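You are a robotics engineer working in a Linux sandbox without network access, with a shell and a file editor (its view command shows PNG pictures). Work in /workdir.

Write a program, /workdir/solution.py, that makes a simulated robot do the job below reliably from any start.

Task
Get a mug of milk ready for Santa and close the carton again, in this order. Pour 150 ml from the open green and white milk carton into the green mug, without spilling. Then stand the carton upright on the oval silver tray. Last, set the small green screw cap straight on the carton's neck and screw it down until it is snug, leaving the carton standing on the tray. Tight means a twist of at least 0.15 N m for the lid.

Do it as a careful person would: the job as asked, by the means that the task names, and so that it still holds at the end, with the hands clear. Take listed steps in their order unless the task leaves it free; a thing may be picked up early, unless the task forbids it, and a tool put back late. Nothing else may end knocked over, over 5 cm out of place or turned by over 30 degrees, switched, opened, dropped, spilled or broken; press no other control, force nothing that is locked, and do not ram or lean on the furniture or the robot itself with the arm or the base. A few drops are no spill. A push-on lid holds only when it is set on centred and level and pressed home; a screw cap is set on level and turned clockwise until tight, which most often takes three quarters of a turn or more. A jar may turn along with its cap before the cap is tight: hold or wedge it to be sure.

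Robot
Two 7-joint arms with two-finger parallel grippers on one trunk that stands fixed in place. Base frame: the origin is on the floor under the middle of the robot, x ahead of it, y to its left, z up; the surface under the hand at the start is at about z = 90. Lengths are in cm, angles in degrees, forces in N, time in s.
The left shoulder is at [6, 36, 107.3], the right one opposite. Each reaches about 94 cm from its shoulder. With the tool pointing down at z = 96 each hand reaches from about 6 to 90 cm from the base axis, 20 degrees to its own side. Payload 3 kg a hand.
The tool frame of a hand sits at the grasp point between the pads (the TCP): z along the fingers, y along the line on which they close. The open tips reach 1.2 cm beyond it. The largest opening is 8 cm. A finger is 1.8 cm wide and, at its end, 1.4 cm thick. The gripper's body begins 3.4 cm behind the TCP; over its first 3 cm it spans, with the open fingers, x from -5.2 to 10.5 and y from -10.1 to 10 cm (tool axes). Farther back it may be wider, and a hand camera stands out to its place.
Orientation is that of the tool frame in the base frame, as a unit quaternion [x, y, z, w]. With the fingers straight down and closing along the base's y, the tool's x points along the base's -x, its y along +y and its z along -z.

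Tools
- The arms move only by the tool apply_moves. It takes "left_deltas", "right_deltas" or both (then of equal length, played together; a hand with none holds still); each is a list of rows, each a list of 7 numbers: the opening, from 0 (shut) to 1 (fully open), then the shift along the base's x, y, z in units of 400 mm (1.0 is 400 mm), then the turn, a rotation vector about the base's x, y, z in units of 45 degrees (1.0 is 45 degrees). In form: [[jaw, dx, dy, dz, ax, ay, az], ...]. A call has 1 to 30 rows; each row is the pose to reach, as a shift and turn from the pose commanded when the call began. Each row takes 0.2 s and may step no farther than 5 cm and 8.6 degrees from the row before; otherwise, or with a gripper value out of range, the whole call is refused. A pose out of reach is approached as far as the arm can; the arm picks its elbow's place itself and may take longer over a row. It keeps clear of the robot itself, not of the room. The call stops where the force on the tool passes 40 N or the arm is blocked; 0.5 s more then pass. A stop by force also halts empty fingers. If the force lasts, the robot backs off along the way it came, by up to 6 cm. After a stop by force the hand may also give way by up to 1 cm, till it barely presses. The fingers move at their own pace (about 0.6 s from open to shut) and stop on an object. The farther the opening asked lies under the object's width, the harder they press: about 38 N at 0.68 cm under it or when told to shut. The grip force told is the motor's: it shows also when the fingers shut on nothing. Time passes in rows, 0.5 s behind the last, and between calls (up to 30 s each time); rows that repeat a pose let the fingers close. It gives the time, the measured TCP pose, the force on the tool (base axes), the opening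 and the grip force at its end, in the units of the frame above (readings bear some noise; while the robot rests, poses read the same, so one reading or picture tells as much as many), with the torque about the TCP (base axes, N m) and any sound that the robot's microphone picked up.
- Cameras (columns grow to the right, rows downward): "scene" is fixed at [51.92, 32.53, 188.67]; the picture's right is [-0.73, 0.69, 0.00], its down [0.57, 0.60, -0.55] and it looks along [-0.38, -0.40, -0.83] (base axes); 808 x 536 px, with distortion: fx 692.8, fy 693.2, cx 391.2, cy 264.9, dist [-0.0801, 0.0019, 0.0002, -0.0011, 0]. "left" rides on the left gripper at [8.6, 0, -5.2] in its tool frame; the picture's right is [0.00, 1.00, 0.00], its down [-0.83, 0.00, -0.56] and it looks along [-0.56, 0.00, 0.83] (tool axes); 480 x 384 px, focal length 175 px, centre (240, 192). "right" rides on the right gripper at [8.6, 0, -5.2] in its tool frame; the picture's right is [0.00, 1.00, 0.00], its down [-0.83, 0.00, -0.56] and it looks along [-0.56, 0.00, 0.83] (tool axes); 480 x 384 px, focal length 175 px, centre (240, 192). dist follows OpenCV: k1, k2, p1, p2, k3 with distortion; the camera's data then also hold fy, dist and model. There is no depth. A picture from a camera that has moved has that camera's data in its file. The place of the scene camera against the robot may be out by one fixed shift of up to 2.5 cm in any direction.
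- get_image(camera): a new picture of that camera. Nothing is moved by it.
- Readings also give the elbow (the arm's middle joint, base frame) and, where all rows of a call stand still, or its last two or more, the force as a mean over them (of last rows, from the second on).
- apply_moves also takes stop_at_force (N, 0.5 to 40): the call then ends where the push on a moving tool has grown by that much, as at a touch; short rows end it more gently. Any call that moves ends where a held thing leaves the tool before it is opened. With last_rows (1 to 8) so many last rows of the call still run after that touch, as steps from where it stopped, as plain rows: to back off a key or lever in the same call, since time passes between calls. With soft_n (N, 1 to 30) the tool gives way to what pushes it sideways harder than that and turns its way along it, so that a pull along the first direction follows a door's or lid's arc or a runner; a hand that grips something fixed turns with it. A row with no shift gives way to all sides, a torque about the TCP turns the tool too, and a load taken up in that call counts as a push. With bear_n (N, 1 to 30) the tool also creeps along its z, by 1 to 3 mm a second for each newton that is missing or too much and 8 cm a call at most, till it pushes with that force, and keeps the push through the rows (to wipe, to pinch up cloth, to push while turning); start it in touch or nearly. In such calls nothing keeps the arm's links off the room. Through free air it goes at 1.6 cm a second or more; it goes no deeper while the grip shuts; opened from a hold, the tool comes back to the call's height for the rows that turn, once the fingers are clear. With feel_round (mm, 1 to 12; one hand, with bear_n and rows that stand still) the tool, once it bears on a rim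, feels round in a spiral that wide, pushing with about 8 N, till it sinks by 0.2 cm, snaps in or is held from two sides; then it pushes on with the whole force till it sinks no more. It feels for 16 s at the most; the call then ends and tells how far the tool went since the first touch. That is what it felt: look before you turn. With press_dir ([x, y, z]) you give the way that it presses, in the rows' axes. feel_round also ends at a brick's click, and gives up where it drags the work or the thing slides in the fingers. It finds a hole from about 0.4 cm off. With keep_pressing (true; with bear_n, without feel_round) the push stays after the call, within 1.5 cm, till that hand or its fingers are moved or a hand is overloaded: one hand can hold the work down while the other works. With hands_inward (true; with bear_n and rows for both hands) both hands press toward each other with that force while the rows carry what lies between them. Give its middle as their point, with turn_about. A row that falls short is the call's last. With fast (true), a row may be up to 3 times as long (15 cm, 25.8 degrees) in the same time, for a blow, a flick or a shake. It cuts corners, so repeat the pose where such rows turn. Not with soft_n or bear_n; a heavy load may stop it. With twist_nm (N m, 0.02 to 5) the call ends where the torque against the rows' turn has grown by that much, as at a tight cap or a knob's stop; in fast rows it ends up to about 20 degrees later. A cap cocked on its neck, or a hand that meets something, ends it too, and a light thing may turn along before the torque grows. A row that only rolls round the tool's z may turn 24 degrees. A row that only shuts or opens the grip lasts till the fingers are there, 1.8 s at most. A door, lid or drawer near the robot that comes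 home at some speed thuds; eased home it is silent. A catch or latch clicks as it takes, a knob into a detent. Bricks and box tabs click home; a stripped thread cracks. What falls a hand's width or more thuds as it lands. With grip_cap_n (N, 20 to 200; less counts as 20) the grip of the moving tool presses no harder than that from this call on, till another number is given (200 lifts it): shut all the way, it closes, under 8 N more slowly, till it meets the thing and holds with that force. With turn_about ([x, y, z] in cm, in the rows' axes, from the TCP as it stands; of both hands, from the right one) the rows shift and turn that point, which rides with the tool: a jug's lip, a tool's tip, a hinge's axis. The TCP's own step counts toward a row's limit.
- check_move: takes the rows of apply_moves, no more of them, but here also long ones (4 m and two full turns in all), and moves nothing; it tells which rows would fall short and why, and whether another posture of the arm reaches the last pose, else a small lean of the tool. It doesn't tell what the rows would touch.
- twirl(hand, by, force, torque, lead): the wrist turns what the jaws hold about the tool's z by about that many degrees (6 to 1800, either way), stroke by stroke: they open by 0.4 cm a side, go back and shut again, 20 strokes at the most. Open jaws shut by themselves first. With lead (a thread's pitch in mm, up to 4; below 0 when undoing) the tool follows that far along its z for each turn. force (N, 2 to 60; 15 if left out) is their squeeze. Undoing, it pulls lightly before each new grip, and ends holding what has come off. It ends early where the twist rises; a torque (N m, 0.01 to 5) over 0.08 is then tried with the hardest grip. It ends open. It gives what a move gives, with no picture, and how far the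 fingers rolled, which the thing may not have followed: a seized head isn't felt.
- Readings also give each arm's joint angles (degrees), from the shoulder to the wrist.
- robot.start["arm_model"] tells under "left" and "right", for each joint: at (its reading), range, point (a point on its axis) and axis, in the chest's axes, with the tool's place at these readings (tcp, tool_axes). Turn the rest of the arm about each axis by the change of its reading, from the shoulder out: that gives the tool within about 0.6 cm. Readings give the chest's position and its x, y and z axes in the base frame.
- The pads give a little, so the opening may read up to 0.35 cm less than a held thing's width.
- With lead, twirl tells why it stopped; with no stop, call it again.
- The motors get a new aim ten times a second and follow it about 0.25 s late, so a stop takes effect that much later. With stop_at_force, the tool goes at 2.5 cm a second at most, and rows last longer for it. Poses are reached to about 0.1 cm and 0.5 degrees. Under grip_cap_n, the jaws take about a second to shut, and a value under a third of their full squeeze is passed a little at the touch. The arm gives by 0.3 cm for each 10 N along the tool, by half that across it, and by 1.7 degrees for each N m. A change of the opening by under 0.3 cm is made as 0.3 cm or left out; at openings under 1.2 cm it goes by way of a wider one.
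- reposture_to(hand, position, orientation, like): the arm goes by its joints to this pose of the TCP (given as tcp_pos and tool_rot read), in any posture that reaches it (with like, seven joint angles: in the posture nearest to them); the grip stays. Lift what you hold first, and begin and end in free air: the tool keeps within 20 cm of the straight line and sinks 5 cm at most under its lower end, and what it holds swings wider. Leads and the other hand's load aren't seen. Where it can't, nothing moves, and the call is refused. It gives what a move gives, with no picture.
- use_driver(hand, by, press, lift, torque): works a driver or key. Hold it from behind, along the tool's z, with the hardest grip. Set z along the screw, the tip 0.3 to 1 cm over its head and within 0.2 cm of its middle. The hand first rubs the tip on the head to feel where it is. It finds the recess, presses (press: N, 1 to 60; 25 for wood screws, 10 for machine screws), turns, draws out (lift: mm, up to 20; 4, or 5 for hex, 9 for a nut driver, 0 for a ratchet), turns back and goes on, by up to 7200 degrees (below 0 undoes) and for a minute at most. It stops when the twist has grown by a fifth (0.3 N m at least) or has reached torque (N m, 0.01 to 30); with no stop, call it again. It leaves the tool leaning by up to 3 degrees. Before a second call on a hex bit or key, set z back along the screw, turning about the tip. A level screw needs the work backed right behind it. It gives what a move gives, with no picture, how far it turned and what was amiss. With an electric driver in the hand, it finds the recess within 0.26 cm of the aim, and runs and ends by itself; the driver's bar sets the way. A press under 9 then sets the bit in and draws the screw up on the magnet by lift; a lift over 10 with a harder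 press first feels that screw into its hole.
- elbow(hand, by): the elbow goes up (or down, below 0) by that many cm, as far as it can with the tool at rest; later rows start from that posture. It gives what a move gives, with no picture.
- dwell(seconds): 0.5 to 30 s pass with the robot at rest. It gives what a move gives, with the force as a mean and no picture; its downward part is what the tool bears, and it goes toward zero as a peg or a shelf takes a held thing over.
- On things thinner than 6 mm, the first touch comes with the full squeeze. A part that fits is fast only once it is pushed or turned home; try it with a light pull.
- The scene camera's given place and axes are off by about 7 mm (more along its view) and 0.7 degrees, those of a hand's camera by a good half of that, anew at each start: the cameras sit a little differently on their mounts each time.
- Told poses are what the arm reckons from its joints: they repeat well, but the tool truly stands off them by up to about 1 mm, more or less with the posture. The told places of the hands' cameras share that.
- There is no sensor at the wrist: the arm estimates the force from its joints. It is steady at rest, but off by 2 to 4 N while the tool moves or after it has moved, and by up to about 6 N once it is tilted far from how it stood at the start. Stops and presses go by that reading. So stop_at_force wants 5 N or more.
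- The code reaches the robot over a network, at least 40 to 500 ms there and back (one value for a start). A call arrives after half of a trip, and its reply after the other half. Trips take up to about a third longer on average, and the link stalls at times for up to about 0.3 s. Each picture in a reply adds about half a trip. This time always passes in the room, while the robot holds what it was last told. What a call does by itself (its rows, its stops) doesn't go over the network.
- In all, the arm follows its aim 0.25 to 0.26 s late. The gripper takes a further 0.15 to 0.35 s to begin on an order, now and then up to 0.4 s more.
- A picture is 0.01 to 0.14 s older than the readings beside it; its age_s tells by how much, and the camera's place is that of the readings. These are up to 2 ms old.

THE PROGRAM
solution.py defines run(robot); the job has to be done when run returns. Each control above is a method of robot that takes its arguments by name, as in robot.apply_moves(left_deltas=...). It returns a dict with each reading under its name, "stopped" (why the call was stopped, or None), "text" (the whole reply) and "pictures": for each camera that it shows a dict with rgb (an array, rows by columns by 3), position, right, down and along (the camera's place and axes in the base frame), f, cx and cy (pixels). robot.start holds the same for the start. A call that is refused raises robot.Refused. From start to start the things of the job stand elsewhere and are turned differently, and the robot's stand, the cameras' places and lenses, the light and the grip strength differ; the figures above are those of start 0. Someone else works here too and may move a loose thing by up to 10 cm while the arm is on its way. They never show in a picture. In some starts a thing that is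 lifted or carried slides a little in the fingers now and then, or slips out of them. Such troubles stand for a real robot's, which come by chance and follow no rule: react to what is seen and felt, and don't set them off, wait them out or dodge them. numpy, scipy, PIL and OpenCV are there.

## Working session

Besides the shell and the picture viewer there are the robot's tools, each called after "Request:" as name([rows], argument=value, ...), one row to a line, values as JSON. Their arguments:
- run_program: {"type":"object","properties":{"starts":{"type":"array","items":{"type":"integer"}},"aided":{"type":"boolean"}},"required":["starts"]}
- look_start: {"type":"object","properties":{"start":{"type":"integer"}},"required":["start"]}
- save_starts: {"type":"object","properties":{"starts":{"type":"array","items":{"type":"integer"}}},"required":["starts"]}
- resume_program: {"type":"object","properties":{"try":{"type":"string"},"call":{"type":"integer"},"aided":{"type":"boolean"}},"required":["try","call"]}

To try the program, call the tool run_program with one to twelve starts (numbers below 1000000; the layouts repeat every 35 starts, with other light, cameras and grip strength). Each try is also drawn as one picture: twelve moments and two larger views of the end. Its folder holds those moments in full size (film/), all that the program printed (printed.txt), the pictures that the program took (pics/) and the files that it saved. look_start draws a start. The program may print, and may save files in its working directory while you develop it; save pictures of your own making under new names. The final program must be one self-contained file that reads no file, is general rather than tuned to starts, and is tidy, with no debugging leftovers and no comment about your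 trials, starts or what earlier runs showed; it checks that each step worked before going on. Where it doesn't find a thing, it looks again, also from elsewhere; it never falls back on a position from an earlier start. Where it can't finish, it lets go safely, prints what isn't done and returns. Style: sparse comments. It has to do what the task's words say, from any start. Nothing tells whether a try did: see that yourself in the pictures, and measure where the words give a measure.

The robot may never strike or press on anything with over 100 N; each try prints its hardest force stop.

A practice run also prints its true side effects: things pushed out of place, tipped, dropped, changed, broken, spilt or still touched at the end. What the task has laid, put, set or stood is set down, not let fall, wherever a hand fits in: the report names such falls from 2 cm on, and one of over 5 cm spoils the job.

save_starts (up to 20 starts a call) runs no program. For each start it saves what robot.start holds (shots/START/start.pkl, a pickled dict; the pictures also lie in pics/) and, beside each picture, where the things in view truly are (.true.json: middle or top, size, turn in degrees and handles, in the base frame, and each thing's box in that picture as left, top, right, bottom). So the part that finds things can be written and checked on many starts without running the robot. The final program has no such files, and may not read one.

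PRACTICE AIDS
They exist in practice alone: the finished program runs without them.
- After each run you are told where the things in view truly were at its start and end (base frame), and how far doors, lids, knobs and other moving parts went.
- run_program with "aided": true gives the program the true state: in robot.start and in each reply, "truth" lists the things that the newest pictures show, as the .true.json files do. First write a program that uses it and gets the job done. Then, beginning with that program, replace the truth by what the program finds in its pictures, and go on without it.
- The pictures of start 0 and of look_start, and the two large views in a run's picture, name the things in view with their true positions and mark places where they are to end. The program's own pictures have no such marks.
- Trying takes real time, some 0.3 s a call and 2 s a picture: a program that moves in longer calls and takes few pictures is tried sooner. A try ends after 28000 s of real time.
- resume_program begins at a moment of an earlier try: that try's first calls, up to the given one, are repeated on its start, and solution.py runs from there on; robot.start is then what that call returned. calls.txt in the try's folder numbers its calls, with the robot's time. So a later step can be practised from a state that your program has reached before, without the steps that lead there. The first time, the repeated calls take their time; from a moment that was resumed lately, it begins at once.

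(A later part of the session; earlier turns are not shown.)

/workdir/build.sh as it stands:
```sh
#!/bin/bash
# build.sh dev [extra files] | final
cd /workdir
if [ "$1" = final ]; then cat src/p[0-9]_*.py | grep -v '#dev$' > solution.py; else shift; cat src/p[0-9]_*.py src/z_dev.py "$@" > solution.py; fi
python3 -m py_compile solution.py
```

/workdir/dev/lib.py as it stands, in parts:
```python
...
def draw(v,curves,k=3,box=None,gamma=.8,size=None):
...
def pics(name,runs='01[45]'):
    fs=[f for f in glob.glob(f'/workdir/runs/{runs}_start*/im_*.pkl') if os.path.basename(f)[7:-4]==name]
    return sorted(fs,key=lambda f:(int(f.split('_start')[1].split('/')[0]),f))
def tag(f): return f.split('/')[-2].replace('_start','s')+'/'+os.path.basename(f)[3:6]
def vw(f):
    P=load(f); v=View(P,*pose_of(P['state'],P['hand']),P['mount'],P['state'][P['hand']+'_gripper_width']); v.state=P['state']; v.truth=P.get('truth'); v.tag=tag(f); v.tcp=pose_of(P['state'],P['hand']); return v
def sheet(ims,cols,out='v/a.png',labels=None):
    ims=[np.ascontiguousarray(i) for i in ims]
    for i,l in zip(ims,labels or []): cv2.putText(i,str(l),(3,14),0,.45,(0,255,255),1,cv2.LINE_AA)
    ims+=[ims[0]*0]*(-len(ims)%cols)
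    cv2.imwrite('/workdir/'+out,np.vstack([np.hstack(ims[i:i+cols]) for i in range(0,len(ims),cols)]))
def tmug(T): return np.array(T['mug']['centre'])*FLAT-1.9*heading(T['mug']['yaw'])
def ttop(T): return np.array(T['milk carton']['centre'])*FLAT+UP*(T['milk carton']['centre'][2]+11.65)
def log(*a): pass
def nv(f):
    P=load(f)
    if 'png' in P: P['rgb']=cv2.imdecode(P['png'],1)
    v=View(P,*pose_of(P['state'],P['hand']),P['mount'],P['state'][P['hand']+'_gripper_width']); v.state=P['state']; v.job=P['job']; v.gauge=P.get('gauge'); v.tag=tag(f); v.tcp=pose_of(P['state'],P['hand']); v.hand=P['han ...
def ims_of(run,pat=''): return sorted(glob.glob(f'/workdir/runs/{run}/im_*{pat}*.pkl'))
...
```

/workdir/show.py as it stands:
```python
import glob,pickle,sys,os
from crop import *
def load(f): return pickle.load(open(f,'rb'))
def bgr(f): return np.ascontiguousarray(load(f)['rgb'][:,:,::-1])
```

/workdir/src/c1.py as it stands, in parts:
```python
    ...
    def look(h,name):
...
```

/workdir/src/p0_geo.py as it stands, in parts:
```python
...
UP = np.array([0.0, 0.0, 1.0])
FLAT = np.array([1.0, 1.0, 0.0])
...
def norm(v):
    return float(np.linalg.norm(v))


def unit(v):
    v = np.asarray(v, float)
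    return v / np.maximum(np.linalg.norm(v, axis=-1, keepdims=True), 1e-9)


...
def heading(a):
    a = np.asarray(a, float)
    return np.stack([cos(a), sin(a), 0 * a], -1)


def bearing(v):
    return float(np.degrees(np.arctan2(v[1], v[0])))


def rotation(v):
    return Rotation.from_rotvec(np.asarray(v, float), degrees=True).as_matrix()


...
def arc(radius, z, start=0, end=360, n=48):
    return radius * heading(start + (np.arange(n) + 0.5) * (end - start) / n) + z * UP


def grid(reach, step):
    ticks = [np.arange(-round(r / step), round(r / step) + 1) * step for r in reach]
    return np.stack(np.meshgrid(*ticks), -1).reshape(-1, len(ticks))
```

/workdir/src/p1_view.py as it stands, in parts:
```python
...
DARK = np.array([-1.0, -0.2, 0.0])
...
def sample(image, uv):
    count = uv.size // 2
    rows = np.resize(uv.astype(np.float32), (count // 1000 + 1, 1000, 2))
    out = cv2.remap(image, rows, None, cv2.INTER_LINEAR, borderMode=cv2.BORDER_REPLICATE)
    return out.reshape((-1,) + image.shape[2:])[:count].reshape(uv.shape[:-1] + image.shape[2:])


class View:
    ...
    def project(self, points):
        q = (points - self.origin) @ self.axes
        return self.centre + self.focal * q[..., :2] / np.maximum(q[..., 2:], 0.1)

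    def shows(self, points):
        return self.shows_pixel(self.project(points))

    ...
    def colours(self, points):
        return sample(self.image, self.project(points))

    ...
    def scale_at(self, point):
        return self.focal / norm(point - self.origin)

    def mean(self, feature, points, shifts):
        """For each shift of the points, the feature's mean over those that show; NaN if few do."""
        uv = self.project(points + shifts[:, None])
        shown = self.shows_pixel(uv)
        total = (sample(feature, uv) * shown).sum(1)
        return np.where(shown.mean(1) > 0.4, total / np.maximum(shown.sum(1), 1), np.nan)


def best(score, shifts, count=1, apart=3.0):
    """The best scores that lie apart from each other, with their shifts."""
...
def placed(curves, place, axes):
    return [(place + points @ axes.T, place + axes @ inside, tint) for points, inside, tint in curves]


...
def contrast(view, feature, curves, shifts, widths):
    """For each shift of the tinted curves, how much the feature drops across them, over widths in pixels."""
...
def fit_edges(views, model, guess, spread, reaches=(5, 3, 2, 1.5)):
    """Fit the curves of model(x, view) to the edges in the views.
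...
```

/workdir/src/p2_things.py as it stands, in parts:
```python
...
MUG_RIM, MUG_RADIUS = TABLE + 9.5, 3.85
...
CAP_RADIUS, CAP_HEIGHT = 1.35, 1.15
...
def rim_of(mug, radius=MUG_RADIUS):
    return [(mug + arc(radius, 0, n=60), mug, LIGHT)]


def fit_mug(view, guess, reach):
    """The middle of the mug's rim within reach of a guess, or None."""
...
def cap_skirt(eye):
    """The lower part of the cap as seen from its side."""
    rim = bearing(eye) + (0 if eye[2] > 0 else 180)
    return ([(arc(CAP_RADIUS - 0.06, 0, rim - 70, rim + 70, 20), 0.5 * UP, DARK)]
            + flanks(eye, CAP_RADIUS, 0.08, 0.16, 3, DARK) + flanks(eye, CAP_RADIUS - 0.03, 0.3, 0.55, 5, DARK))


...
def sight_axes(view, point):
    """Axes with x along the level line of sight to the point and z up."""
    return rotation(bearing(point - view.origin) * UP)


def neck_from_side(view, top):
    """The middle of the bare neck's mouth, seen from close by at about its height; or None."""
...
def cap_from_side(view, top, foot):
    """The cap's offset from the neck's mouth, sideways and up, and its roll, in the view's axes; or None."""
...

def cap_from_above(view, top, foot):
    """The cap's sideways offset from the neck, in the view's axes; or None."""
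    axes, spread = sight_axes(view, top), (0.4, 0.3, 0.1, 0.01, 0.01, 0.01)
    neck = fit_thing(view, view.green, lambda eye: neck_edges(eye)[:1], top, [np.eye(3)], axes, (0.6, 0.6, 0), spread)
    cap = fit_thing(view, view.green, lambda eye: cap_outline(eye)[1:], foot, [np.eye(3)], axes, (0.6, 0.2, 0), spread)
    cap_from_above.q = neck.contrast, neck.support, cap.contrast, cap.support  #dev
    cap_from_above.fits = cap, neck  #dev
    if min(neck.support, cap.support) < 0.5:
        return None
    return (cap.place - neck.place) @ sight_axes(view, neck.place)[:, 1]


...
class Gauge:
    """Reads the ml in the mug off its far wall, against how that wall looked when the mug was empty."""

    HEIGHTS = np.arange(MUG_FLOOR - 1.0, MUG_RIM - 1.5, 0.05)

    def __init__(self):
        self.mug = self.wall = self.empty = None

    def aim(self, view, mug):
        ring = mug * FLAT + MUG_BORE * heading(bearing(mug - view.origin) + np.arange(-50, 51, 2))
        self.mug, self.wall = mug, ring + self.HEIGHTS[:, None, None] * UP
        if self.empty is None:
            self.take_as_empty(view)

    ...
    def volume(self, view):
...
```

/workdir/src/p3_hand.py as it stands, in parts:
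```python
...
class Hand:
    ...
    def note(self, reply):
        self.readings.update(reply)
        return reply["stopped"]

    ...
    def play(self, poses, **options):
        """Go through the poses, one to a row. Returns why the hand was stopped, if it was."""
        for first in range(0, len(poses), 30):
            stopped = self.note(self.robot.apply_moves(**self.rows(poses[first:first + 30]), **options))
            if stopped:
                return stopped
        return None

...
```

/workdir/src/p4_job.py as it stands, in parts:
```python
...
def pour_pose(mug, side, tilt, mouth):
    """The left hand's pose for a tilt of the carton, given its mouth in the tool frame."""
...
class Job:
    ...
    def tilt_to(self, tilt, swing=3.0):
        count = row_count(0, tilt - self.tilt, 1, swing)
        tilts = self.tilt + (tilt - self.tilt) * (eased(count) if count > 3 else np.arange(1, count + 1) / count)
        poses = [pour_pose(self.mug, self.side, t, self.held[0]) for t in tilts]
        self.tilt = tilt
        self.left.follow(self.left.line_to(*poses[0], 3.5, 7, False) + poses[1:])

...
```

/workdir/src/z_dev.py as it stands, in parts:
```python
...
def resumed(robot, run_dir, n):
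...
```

View /workdir/v/a.png

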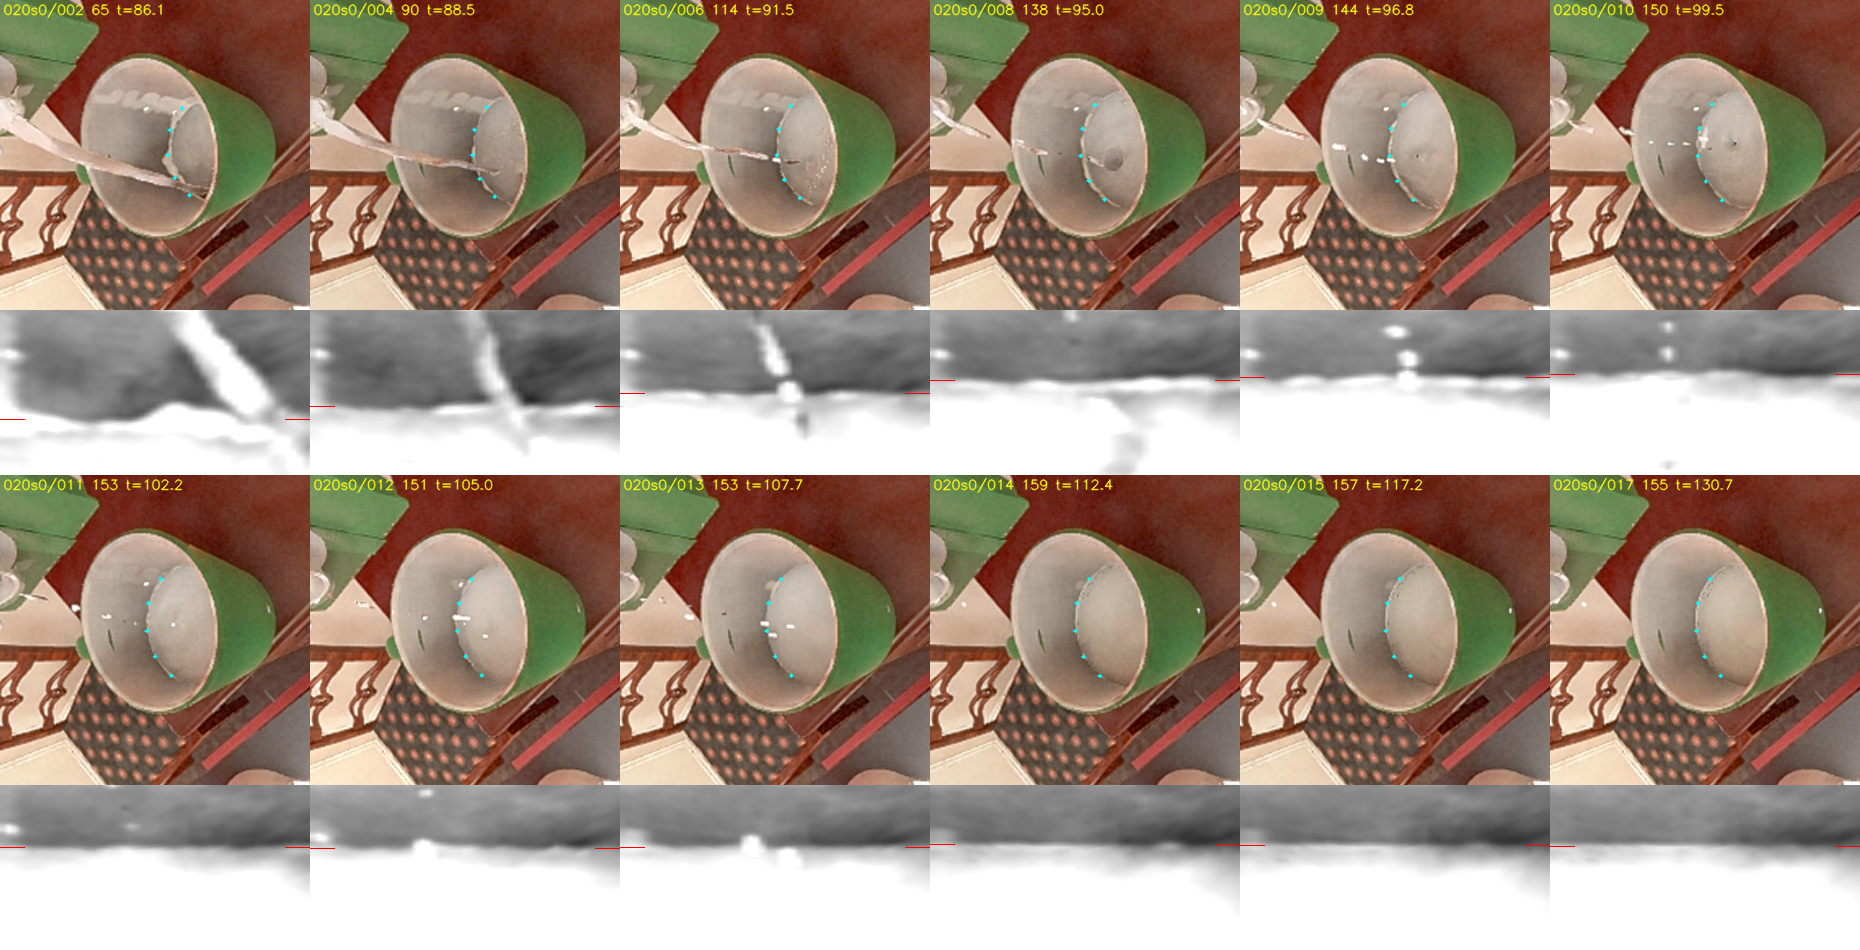

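```bash
cd /workdir && cat > dev/t7.py <<'E'
from lib import *
fs=ims_of('020_start0'); V=[nv(f) for f in fs[16:]]
E0=[nv(f) for f in ims_of('019_start0') if 'survey' in f][-1:]+[nv(f) for f in ims_of('019_start0','take_up_watch')]
ims=[]
for vs,z0 in ((V,94.9),(E0,90.75)):
    for v in vs:
        m=v.job['mug'] if v.job['mug'] is not None else V[0].job['mug']
        x,s,_=fit_edges([v],lambda x,_:rim_of(x[:3],x[3]),[*fit_mug(v,m,2),3.85],(.5,.5,.02,.3),(3,2,1.5)); v.m=x[:3]; print(v.tag,v.origin-x[:3],x,s)
        uv=v.project(v.m-2*UP); ims.append(draw(v,[v.m*FLAT+arc(3.45,z0,n=12)],box=(uv[0],uv[1],v.scale_at(v.m)*5),size=465,gamma=.65))
sheet(ims,4)
E
python3 dev/t7.py
```

```text
020s0/017 [-6.174 -6.647 11.006] [24.823 16.428 99.498  3.831] 1.0
020s0/018 [-0.322  0.683 26.839] [24.913 16.233 99.501  3.894] 1.0
020s0/019 [-5.399 -7.299 12.792] [24.92  16.302 99.497  3.816] 1.0
020s0/020 [  2.62  -10.38   13.849] [24.946 16.292 99.498  3.823] 1.0
019s0/003 [ 0.178 -0.195 31.593] [24.959 16.312 99.501  3.91 ] 1.0
019s0/008 [-11.979 -12.08   26.036] [24.806 16.378 99.501  3.907] 1.0
019s0/009 [-6.169 -6.618 11.025] [24.835 16.437 99.498  3.831] 1.0
```

View /workdir/v/a.png

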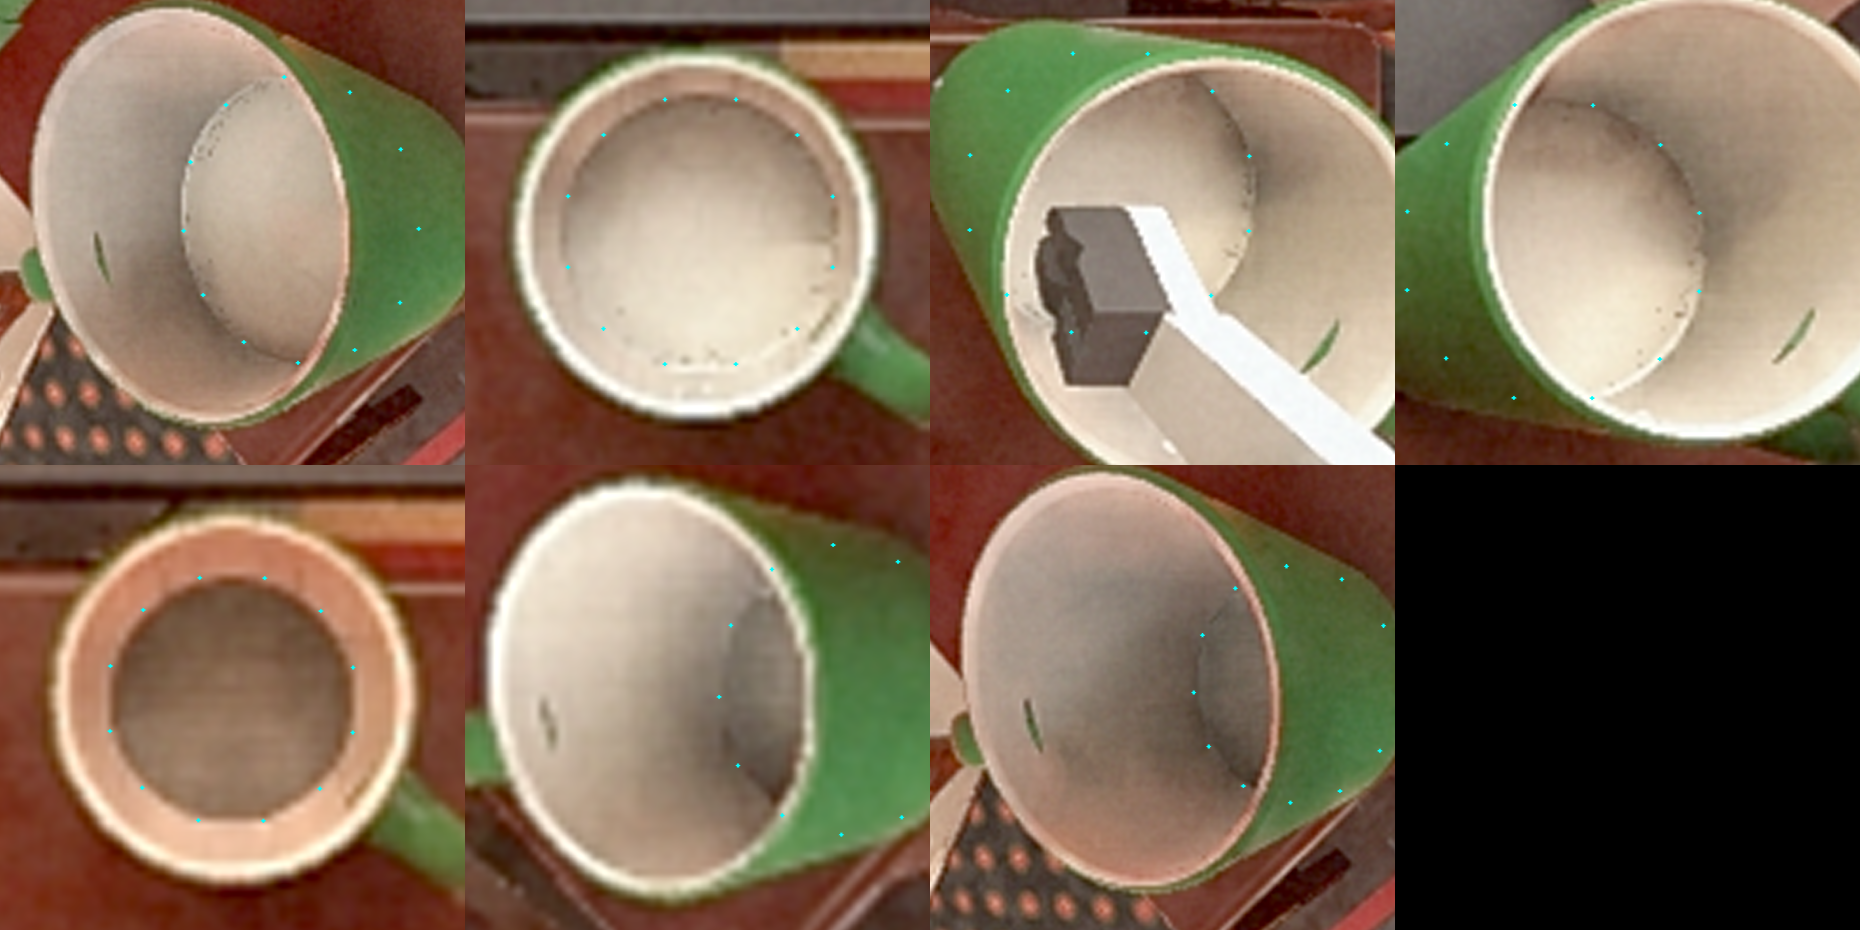

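```bash
cd /workdir && cat > dev/t7.py <<'E'
from lib import *
def fitc(vs,ms,z0):
    best_=[]
    for r in np.arange(3.2,3.75,.025):
        for z in np.arange(z0-.8,z0+.8,.04):
            s=0
            for v,m in zip(vs,ms):
                P=m*FLAT+arc(r,z,n=120); t=(MUG_RIM-z)/(v.origin[2]-z); Q=P+(v.origin-P)*t; ok=(np.linalg.norm((Q-m)[:,:2],axis=1)<3.35)&v.shows(P)
                if ok.sum()<8: continue
                uv=v.project(P); n=unit(uv-v.project(m*FLAT+z*UP)); L=np.log(v.image.mean(2)+10)
                s+=abs((sample(L,uv+.8*n)-sample(L,uv-.8*n))[ok].mean())
            best_.append((s,r,z))
    return np.array(max(best_))
def rim(v,m):
    return fit_edges([v],lambda x,_:rim_of(x[:3],x[3]),[*fit_mug(v,m,2),3.85],(.5,.5,.02,.3),(3,2,1.5))[0][:3]
V=[nv(f) for f in ims_of('020_start0')[16:]]; print('milk',fitc(V,[rim(v,V[0].job['mug']) for v in V],94.9))
for f in pics('watch')[:10]:
    d=os.path.dirname(f); vs=[vw(g) for n in ('mug','prewatch','watch') for g in glob.glob(f'{d}/im_*_{n}.pkl')]
    print(tag(f),fitc(vs,[rim(v,tmug(v.truth)) for v in vs],90.6))
E
python3 dev/t7.py
cat > src/x1.py <<'E'
def run(robot):
    global LIP_SHORT
    j=resumed(robot,'019_start0',51); j.gauge.aim(j.right.look(),j.mug)
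    LIP_SHORT=2.6
    j.tilt_to(j.tilt-.5)
    j.tilt_to(100,swing=6)
    print(j.readings['time'],j.readings['left_contact_force'])
    for s in (.5,.5,.5,.5,.5,.5,.5,1,1,1,1,2,2,2,4,4):
        r=robot.dwell(seconds=s); j.left.note(r); v=j.right.look()
        print(r['time'],r['left_mean force'],r['left_contact_force'],round(j.gauge.volume(v),1))
E
sed -i 's/MUG_RIM - 1.5, 0.05/MUG_RIM - 1.5, 0.05/' src/p2_things.py; ./build.sh dev src/x1.py
```

```text
milk [ 0.37  3.5  94.94]
014s0/014 [ 0.631  3.325 90.72 ]
014s1/014 [ 0.806  3.325 90.92 ]
014s2/014 [ 0.765  3.325 90.8  ]
015s3/017 [ 0.512  3.2   91.24 ]
015s4/013 [ 0.566  3.25  91.36 ]
015s5/013 [ 0.6    3.225 91.24 ]
015s6/017 [ 0.687  3.25  91.16 ]
014s7/014 [ 0.648  3.25  91.   ]
015s8/013 [ 0.62   3.225 91.16 ]
015s9/013 [ 0.63   3.275 90.92 ]
```

Request:
resume_program(try="019_start0", call=105)

```text
start 0: the program ran to its end; ended at 119 s after 35 calls; force stops 0; side effects: milk tipped; milk is still touched; picture: runs/021_start0/film.png
truly, at the start (base frame, cm): milk carton middle [29.7, -10.9, 101.6], turned 177.0 degrees; mug middle [25.9, 17.8, 94.7], turned 55.0 degrees; silver tray middle [27.4, -38.8, 91.7], turned -80.0 degrees; fir garland middle [58.2, -45.2, 103.3], turned -90.0 degrees; table lamp middle [29.9, -59.8, 107.5], turned -90.0 degrees
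truly, at the end (base frame, cm): milk carton middle [38.2, 13.3, 106.9], turned -18.0 degrees; mug middle [25.9, 17.8, 94.7], turned 55.0 degrees; silver tray middle [27.4, -38.8, 91.7], turned -80.0 degrees; berry sprig middle [40.9, -13.5, 92.7], turned -80.0 degrees; left sideboard drawer middle [42.2, 1.4, 76.1], slid to 0.0 (shut 0.0, open 34.0); lid middle [26.0, -18.0, 90.5], turned -90.0 degrees
truly, parts that move: left sideboard drawer slides from 0 (shut) to 340 (open) mm: 0 at the start, 0 to 0 on the way, 0 at the end
85.0 [-0.8, 3.5, -2.9]
86.1 [-0.67, 3.36, -2.33] [-0.8, 3.4, -2.0] 125.3
87.3 [-0.68, 3.37, -1.77] [-0.7, 3.3, -1.6] 158.9
88.5 [-0.7, 3.36, -1.44] [-0.7, 3.4, -1.3] 187.0
89.8 [-0.72, 3.37, -1.24] [-0.7, 3.4, -1.2] 200.1
91.0 [-0.74, 3.37, -1.1] [-0.8, 3.4, -1.0] 211.3
92.3 [-0.76, 3.37, -1.0] [-0.7, 3.4, -0.9] 218.7
93.6 [-0.76, 3.38, -0.93] [-0.8, 3.4, -0.9] 228.1
95.3 [-0.74, 3.39, -0.87] [-0.8, 3.4, -0.8] 237.4
97.2 [-0.72, 3.39, -0.82] [-0.7, 3.4, -0.8] 239.3
99.0 [-0.75, 3.42, -0.79] [-0.8, 3.4, -0.8] 250.5
100.7 [-0.74, 3.45, -0.77] [-0.7, 3.4, -0.8] 248.7
103.4 [-0.74, 3.44, -0.72] [-0.8, 3.5, -0.7] 248.7
106.2 [-0.77, 3.43, -0.66] [-0.8, 3.4, -0.6] 248.7
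109.0 [-0.76, 3.42, -0.61] [-0.7, 3.4, -0.6] 250.5
113.7 [-0.77, 3.42, -0.57] [-0.8, 3.4, -0.5] 250.5
118.4 [-0.77, 3.41, -0.53] [-0.8, 3.4, -0.5] 250.5
```

```bash
cd /workdir && cat > src/x1.py <<'E'
POUR=1
def run(robot):
    global LIP_SHORT
    j=resumed(robot,'019_start0',45); j.gauge.aim(j.right.look(),j.mug)
    LIP_SHORT=2.2
    def go(t,n):
        j.left.play([pour_pose(j.mug,j.side,j.tilt+(t-j.tilt)*(k+1)/n,j.held[0]) for k in range(n)]); j.tilt=t
    go(95.3 if POUR else 80,4)
    robot.dwell(seconds=22)
    go(75,8); robot.dwell(seconds=3); v=j.right.look(); print('gauge',j.gauge.volume(v))
    for t in (65,55,45,55,45,30,40,20,0):
        go(t,8); r=robot.dwell(seconds=1); print(t,r['time'],r['left_mean force'])
E
./build.sh dev src/x1.py; python3 - <<'E'
import pickle,glob
for n in (44,45,46):
    P=pickle.load(open(glob.glob(f'/workdir/runs/019_start0/im_{n:03d}*')[0],'rb')); print(n,P['state']['time'],P['job']['tilt'])
E
sed -n '88,96p' runs/019_start0/calls.txt | tr '\n' ';'
```

```text
44 76.0 84.84274187499928
45 77.0 85.41050762142044
46 77.9 85.97917876905043
88 74.8 s get_image;89 75.1 s get_image;90 76.0 s apply_moves;91 76.1 s get_image;92 77.0 s apply_moves;93 77.0 s get_image;94 77.9 s apply_moves;95 78.0 s get_image;96 79.0 s apply_moves;
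```

Request:
resume_program(try="019_start0", call=93)

```text
start 0: the program ran to its end; ended at 142 s after 24 calls; force stops 0; side effects: milk is still touched; picture: runs/022_start0/film.png
truly, at the start (base frame, cm): milk carton middle [29.7, -10.9, 101.6], turned 177.0 degrees; mug middle [25.9, 17.8, 94.7], turned 55.0 degrees; silver tray middle [27.4, -38.8, 91.7], turned -80.0 degrees; fir garland middle [58.2, -45.2, 103.3], turned -90.0 degrees; table lamp middle [29.9, -59.8, 107.5], turned -90.0 degrees
truly, at the end (base frame, cm): milk carton middle [36.6, 13.7, 114.8], turned 164.0 degrees; mug middle [25.9, 17.8, 94.7], turned 55.0 degrees; silver tray middle [27.4, -38.8, 91.7], turned -80.0 degrees; berry sprig middle [40.9, -13.5, 92.7], turned -80.0 degrees; lid middle [26.0, -18.0, 90.5], turned -90.0 degrees; left sideboard drawer middle [42.2, 1.4, 76.1], slid to 0.0 (shut 0.0, open 34.0)
truly, parts that move: left sideboard drawer slides from 0 (shut) to 340 (open) mm: 0 at the start, 0 to 0 on the way, 0 at the end
gauge 147.7015859094319
65 111.2 [-0.91, 3.07, -2.81]
55 115.0 [-1.27, 5.1, -1.87]
45 118.8 [-1.21, 2.57, -0.55]
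55 122.6 [0.37, 2.17, -0.72]
45 126.5 [-0.39, 4.72, -2.17]
30 130.3 [1.13, 5.08, -1.9]
40 134.1 [-0.64, 5.04, -3.3]
20 137.9 [-1.23, 3.73, -0.46]
0 141.7 [-1.93, 5.37, -1.4]
```

```bash
cd /workdir && sed -i 's/^POUR=1/POUR=0/' src/x1.py && ./build.sh dev src/x1.py
```

```text
(no output)
```

Request:
resume_program(try="019_start0", call=93)

```text
start 0: the program ran to its end; ended at 142 s after 24 calls; force stops 0; side effects: milk is still touched; picture: runs/023_start0/film.png
truly, at the start (base frame, cm): milk carton middle [29.7, -10.9, 101.6], turned 177.0 degrees; mug middle [25.9, 17.8, 94.7], turned 55.0 degrees; silver tray middle [27.4, -38.8, 91.7], turned -80.0 degrees; fir garland middle [58.2, -45.2, 103.3], turned -90.0 degrees; table lamp middle [29.9, -59.8, 107.5], turned -90.0 degrees
truly, at the end (base frame, cm): milk carton middle [36.6, 13.7, 114.8], turned 164.0 degrees; mug middle [25.9, 17.8, 94.7], turned 55.0 degrees; silver tray middle [27.4, -38.8, 91.7], turned -80.0 degrees; berry sprig middle [40.9, -13.5, 92.7], turned -80.0 degrees; lid middle [26.0, -18.0, 90.5], turned -90.0 degrees; left sideboard drawer middle [42.2, 1.4, 76.1], slid to 0.0 (shut 0.0, open 34.0)
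truly, parts that move: left sideboard drawer slides from 0 (shut) to 340 (open) mm: 0 at the start, 0 to 0 on the way, 0 at the end
gauge 0.0
65 111.4 [-0.92, 4.08, -3.62]
55 115.2 [-0.81, 4.76, -3.27]
45 119.0 [-0.77, 3.12, -2.15]
55 122.8 [0.74, 3.35, -1.96]
45 126.5 [-0.58, 3.8, -3.67]
30 130.3 [1.25, 5.04, -3.25]
40 134.1 [-1.07, 4.81, -4.94]
20 137.9 [-1.77, 3.51, -2.42]
0 141.7 [-1.74, 5.19, -2.6]
```

```bash
cd /workdir && cat > dev/t8.py <<'E'
from lib import *
ims=[];lab=[]
for run in sys.argv[1:]:
  for f in ims_of(run,'cap_height')+ims_of(run,'line_up')[-2:-1]:
    v=nv(f); top=v.job['carton'][0]; g=-.6 if 'tighten' in f else -.3 if 'height' in f else .3
    s=cap_from_side(v,top,top+g*UP); cap=cap_from_side.fit; uv=v.project(top-.2*UP)
    ims.append(draw(v,placed(cap_skirt((v.origin-cap.place)@cap.axes),*cap[:2]),box=(uv[0],uv[1],65),size=372,gamma=.7)); lab.append(f'{v.tag} {cap.contrast:.2f} {cap.support:.2f} z{(cap.place-top)[2]:.2f}')
sheet(ims,5,labels=lab)
E
python3 dev/t8.py 019_start13 019_start0
```

```text
(no output)
```

View /workdir/v/a.png

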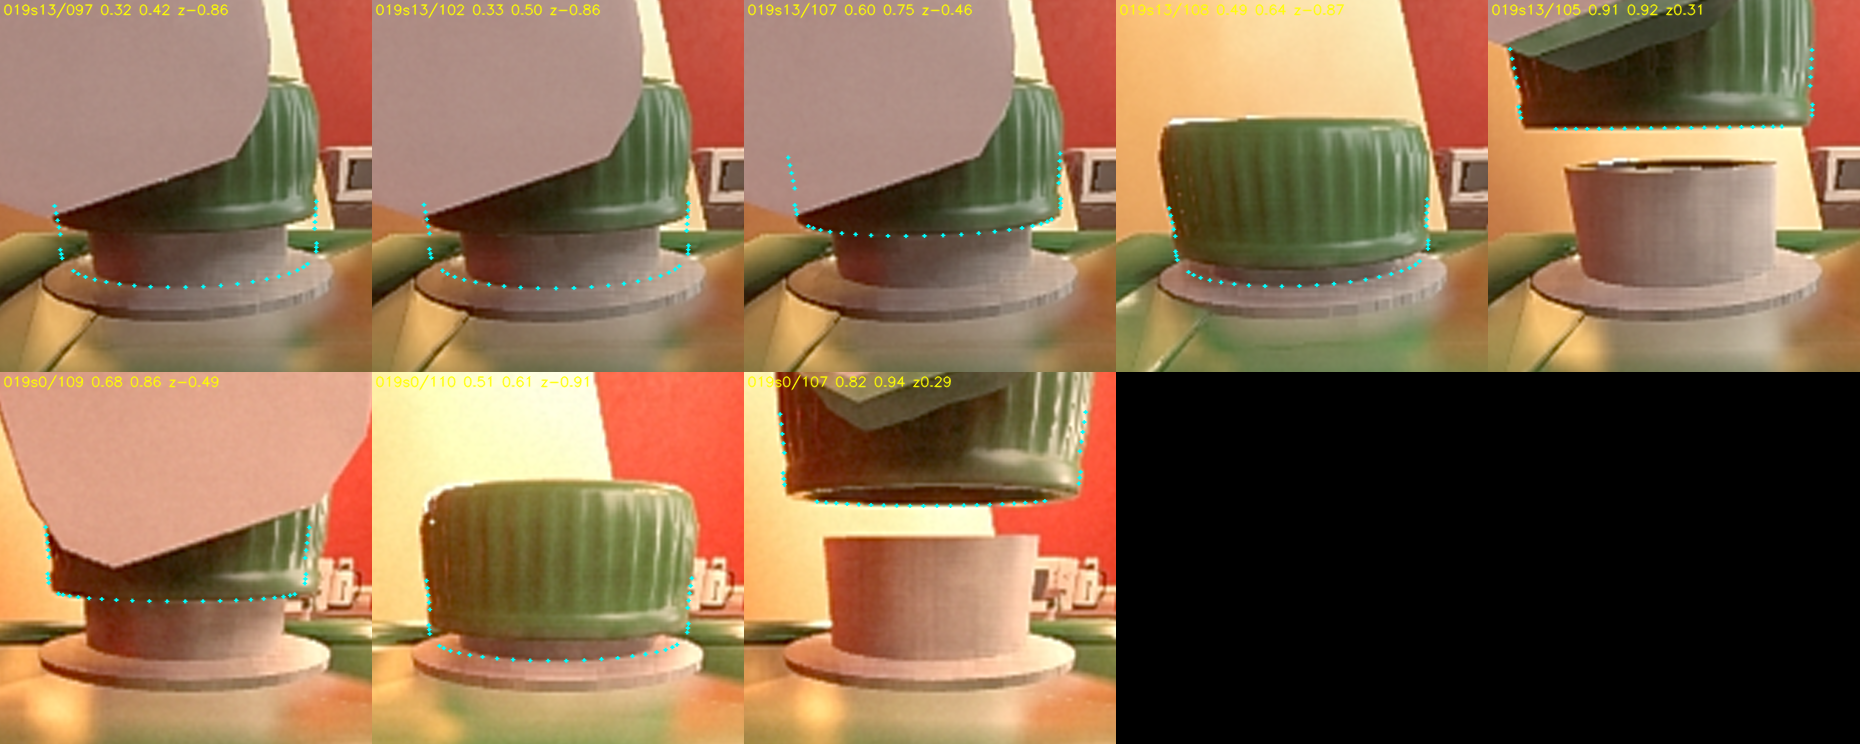

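```bash
cd /workdir && python3 - <<'E'
p=open('src/p2_things.py').read()
p=p.replace('''def cap_from_above(''','''def cap_on_neck(view, top):
    """The height of the cap's lower rim over the neck's mouth and its roll, seen from close by; or None."""
    near, along = bearing(view.origin - top), sight_axes(view, top)[:, 0]
    rim = [(arc(CAP_RADIUS - 0.04, 0, near - 42, near + 42, 24), 0.5 * UP, DARK)]
    shifts, feature = grid((0, 0, 0.7), 0.02) - 0.3 * UP, (view.pale - view.green) / 4
    score, shift, roll = max(((*best(contrast(view, feature, placed(rim, top, rotation(roll * along)), shifts, (1.5, 3)),
                                     shifts)[0], roll) for roll in range(-12, 13, 2)), key=lambda found: found[0])
    cap_on_neck.q = score  #dev
    return (shift[2], roll) if score > 0.2 else None


def cap_from_above(''')
open('src/p2_things.py','w').write(p)
E
cat > dev/t8.py <<'E'
from lib import *
for run in ('019_start13','019_start0'):
  for f in ims_of(run,'cap_height'):
    v=nv(f); top=v.job['carton'][0]; print(v.tag,cap_on_neck(v,top),cap_on_neck.q)
for f,g in zip(pics('seat_l'),pics('over_l')[::2]):
    l=vw(g); top=neck_from_side(l,ttop(l.truth)*FLAT+115.16*UP); v=vw(f); top=top+v.tcp[0]-l.tcp[0]
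    print(v.tag,cap_on_neck(v,top),cap_on_neck.q,'bare',cap_on_neck(l,top),cap_on_neck.q)
E
python3 dev/t8.py
```

```text
019s13/097 (np.float64(-0.44), 0) 0.3333890818369885
019s13/102 (np.float64(-0.42), 2) 0.3309682689141482
019s13/107 (np.float64(-0.44), 2) 0.3370368493100007
019s13/108 (np.float64(-0.72), 4) 0.4686642376085122
019s0/109 (np.float64(-0.3), -6) 0.24847044966494045
019s0/110 (np.float64(-0.9199999999999999), 0) 0.327767975628376
014s0/036 (np.float64(-0.96), 0) 0.256524313474074 bare (np.float64(0.4000000000000001), 2) 0.5191057002036056
014s1/036 (np.float64(-0.52), 2) 0.3879530649476995 bare (np.float64(0.2), 2) 0.5721829346536348
015s3/039 (np.float64(-0.45999999999999996), -2) 0.2883499078452587 bare (np.float64(0.36000000000000004), 0) 0.5661126524209976
015s4/035 (np.float64(-0.38), 2) 0.3323713581582221 bare (np.float64(0.14), 6) 0.44413296820857795
014s7/036 (np.float64(-0.5800000000000001), 0) 0.36550381934891146 bare (np.float64(0.2), 4) 0.4929089028737508
015s8/035 (np.float64(-0.4), 0) 0.3331122373541196 bare None 0.18907337360239276
015s9/035 (np.float64(-0.5), 0) 0.3213171227835119 bare (np.float64(0.020000000000000018), 0) 0.6336995548723886
015s11/035 (np.float64(-0.48), 0) 0.3044114687169592 bare (np.float64(0.4000000000000001), 4) 0.5261423425496711
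015s12/035 (np.float64(-0.48), 0) 0.4173176248247425 bare (np.float64(0.34), 4) 0.42138250394297455
015s14/039 (np.float64(0.0), -8) 0.2540892297402024 bare (np.float64(-0.019999999999999962), 0) 0.5274844669426481
015s15/035 (np.float64(-0.5800000000000001), 0) 0.3058412844936053 bare (np.float64(0.2), 8) 0.4189684781255589
015s16/039 (np.float64(-0.45999999999999996), 0) 0.34272600725914043 bare (np.float64(0.4000000000000001), 2) 0.5926650216182073
```

```bash
cd /workdir && cat > dev/t8.py <<'E'
from lib import *
S=[]
for run in ('019_start13','019_start0'):
  for f in ims_of(run,'cap_height')[-2:]:
    v=nv(f); S.append((v,v.job['carton'][0]))
for f,g in list(zip(pics('seat_l'),pics('over_l')[::2]))[0:7:2]:
    l=vw(g); top=neck_from_side(l,ttop(l.truth)*FLAT+115.16*UP); v=vw(f); S.append((v,top+v.tcp[0]-l.tcp[0]))
rows=[]
for v,top in S:
    near=bearing(v.origin-top); P=top+1.31*heading(near+np.linspace(-70,70,230))[None]+np.linspace(.4,-1.3,170)[:,None,None]*UP
    c=v.colours(P); L=np.log(c+12)
    g=lambda a:cv2.cvtColor(np.clip(128+130*(a-np.median(a)),0,255).astype(np.uint8),cv2.COLOR_GRAY2BGR)
    rows.append(np.vstack([c[:,:,::-1].astype(np.uint8),g(L[...,0]),g(L[...,2]),g(2*(L[...,0]+L[...,2])/2-2*L[...,1]),g(L[...,0]+L[...,2]-1.6*L[...,1])]))
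cv2.imwrite('v/a.png',np.hstack(rows))
E
python3 dev/t8.py
```

```text
(no output)
```

View /workdir/v/a.png

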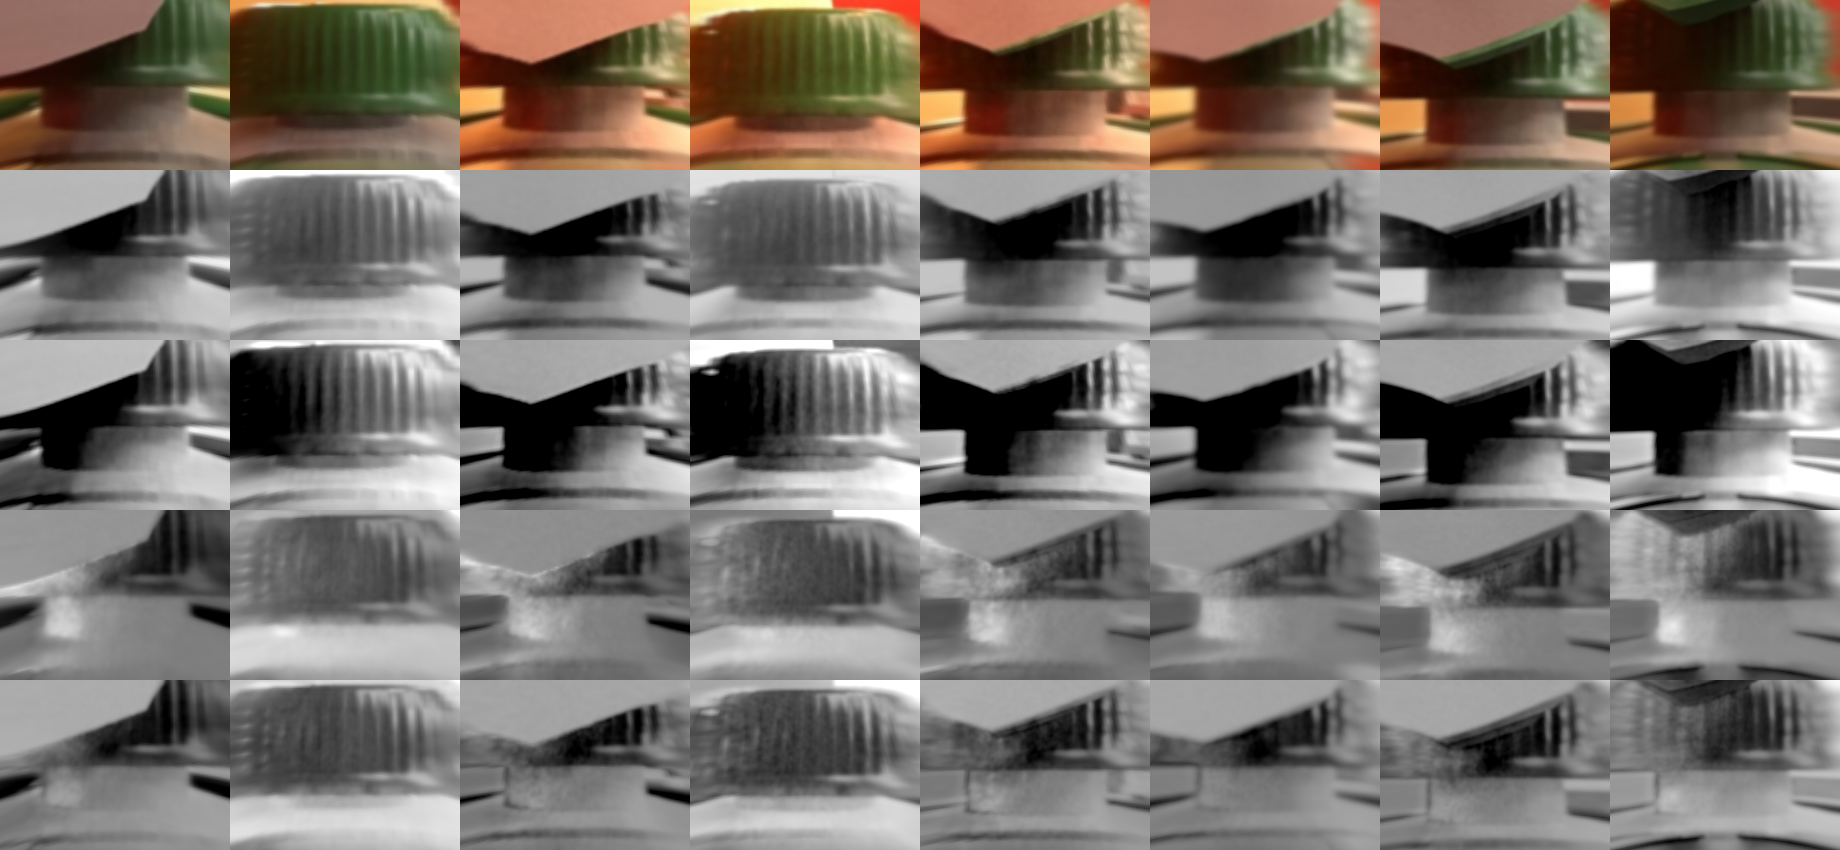

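```bash
cd /workdir && python3 - <<'E'
p=open('src/p2_things.py').read()
p=p.replace('''    shifts, feature = grid((0, 0, 0.7), 0.02) - 0.3 * UP, (view.pale - view.green) / 4
    score, shift, roll = max(((*best(contrast(view, feature, placed(rim, top, rotation(roll * along)), shifts, (1.5, 3)),
                                     shifts)[0], roll) for roll in range(-12, 13, 2)), key=lambda found: found[0])
''','''    shifts, ungreen = grid((0, 0, 0.7), 0.02) - 0.3 * UP, np.log(view.image + 12) @ np.float32([0.5, -0.8, 0.5])
    tried = [(*best(contrast(view, ungreen, placed(rim, top, rotation(roll * along)), shifts, (1.5, 3)), shifts)[0], roll)
             for roll in range(-12, 13)]
    score, shift, roll = max(tried, key=lambda t: t[0])
''').replace('near - 42, near + 42, 24','near - 55, near + 55, 30').replace('if score > 0.2 else None','if score > 0.15 else None')
open('src/p2_things.py','w').write(p)
E
cat > dev/t8.py <<'E'
from lib import *
for run in ('019_start13','019_start0'):
  for f in ims_of(run,'cap_height'):
    v=nv(f); top=v.job['carton'][0]; print(v.tag,np.array(cap_on_neck(v,top)),round(cap_on_neck.q,2))
for f,g in zip(pics('seat_l'),pics('over_l')[::2]):
    l=vw(g); top=neck_from_side(l,ttop(l.truth)*FLAT+115.16*UP); v=vw(f); top=top+v.tcp[0]-l.tcp[0]
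    print(v.tag,np.array(cap_on_neck(v,top)),round(cap_on_neck.q,2),'bare',np.array(cap_on_neck(l,top)),round(cap_on_neck.q,2))
E
python3 dev/t8.py
```

```text
019s13/097 [-0.44  0.  ] 0.32
019s13/102 [-0.46  0.  ] 0.31
019s13/107 [-0.46  0.  ] 0.32
019s13/108 [-0.74  0.  ] 0.49
019s0/109 [-0.46  1.  ] 0.38
019s0/110 [-0.76  0.  ] 0.49
014s0/036 [-0.5  0. ] 0.36 bare [ 0.38 -4.  ] 0.4
014s1/036 [-0.54  1.  ] 0.41 bare [ 0.16 -6.  ] 0.4
015s3/039 [-0.48  0.  ] 0.36 bare [ 0.36 -1.  ] 0.47
015s4/035 [-0.42  0.  ] 0.35 bare [ 0.12 -8.  ] 0.35
014s7/036 [-0.58  0.  ] 0.37 bare [ 0.18 -7.  ] 0.34
015s8/035 [-0.42 -1.  ] 0.37 bare [  0.4 -12. ] 0.2
015s9/035 [-0.52 -1.  ] 0.32 bare [ 0.02 -1.  ] 0.39
015s11/035 [-0.5  0. ] 0.34 bare [ 0.4 -5. ] 0.41
015s12/035 [-0.5  0. ] 0.39 bare [  0.3 -10. ] 0.35
015s14/039 [-0.18  3.  ] 0.26 bare [-0.04 -5.  ] 0.43
015s15/035 [-0.58  0.  ] 0.41 bare [ 0.2 -6. ] 0.41
015s16/039 [-0.48  0.  ] 0.36 bare [ 0.4 -2. ] 0.42
```

```bash
cd /workdir && grep -n twirl runs/019_start0/calls.txt; cat > src/x1.py <<'E'
def run(robot):
    j=resumed(robot,'019_start0',109); top=j.carton.place
    for tq in (.22,.3,.4,.55,.8,1.2):
        r=robot.twirl(hand='right',by=60,force=15,torque=tq,lead=3); j.right.note(r)
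        print(tq,r['time'],r['right_torque'],[l for l in r['text'].split('\n') if not l.startswith(('left_','right_','chest','time','head'))])
E
./build.sh dev src/x1.py
```

```text
239:239 232.9 s twirl
240:240 255.1 s twirl
```

Request:
resume_program(try="019_start0", call=239)

```text
start 0: the program ran to its end; ended at 325 s after 6 calls; force stops 0; side effects: milk is still touched; picture: runs/024_start0/film.png
truly, at the start (base frame, cm): milk carton middle [29.7, -10.9, 101.6], turned 177.0 degrees; mug middle [25.9, 17.8, 94.7], turned 55.0 degrees; silver tray middle [27.4, -38.8, 91.7], turned -80.0 degrees; fir garland middle [58.2, -45.2, 103.3], turned -90.0 degrees; table lamp middle [29.9, -59.8, 107.5], turned -90.0 degrees
truly, at the end (base frame, cm): milk carton middle [26.5, -34.8, 103.6], turned 170.0 degrees; mug middle [25.9, 17.8, 94.7], turned 55.0 degrees; silver tray middle [27.4, -38.8, 91.7], turned -80.0 degrees; lid middle [26.5, -34.8, 115.1], turned -100.0 degrees; table lamp middle [29.9, -59.8, 107.5], turned -90.0 degrees; berry sprig middle [40.9, -13.5, 92.7], turned -80.0 degrees; fir garland middle [58.2, -45.2, 103.3], turned -90.0 degrees
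truly, parts that move: left sideboard drawer slides from 0 (shut) to 340 (open) mm: 0 at the start, 0 to 0 on the way, 0 at the end
0.22 253.3 [-0.17, -0.03, -0.03] ['fingers rolled: 12.0', 'strokes: 2', 'stopped: the twist at the wrist rose to the torque asked for']
0.3 266.3 [-0.08, 0.08, 0.19] ['fingers rolled: 2.0', 'strokes: 2', 'stopped: the twist at the wrist rose to the torque asked for']
0.4 280.1 [-0.08, 0.08, 0.06] ['fingers rolled: 17.0', 'strokes: 2', 'stopped: the twist at the wrist rose to the torque asked for']
0.55 295.8 [0.02, 0.04, 0.04] ['fingers rolled: 60.0', 'strokes: 2']
0.8 310.8 [-0.21, 0.02, 0.13] ['fingers rolled: 60.0', 'strokes: 2']
1.2 325.3 [0.1, 0.15, -0.03] ['fingers rolled: 60.0', 'strokes: 2']
```

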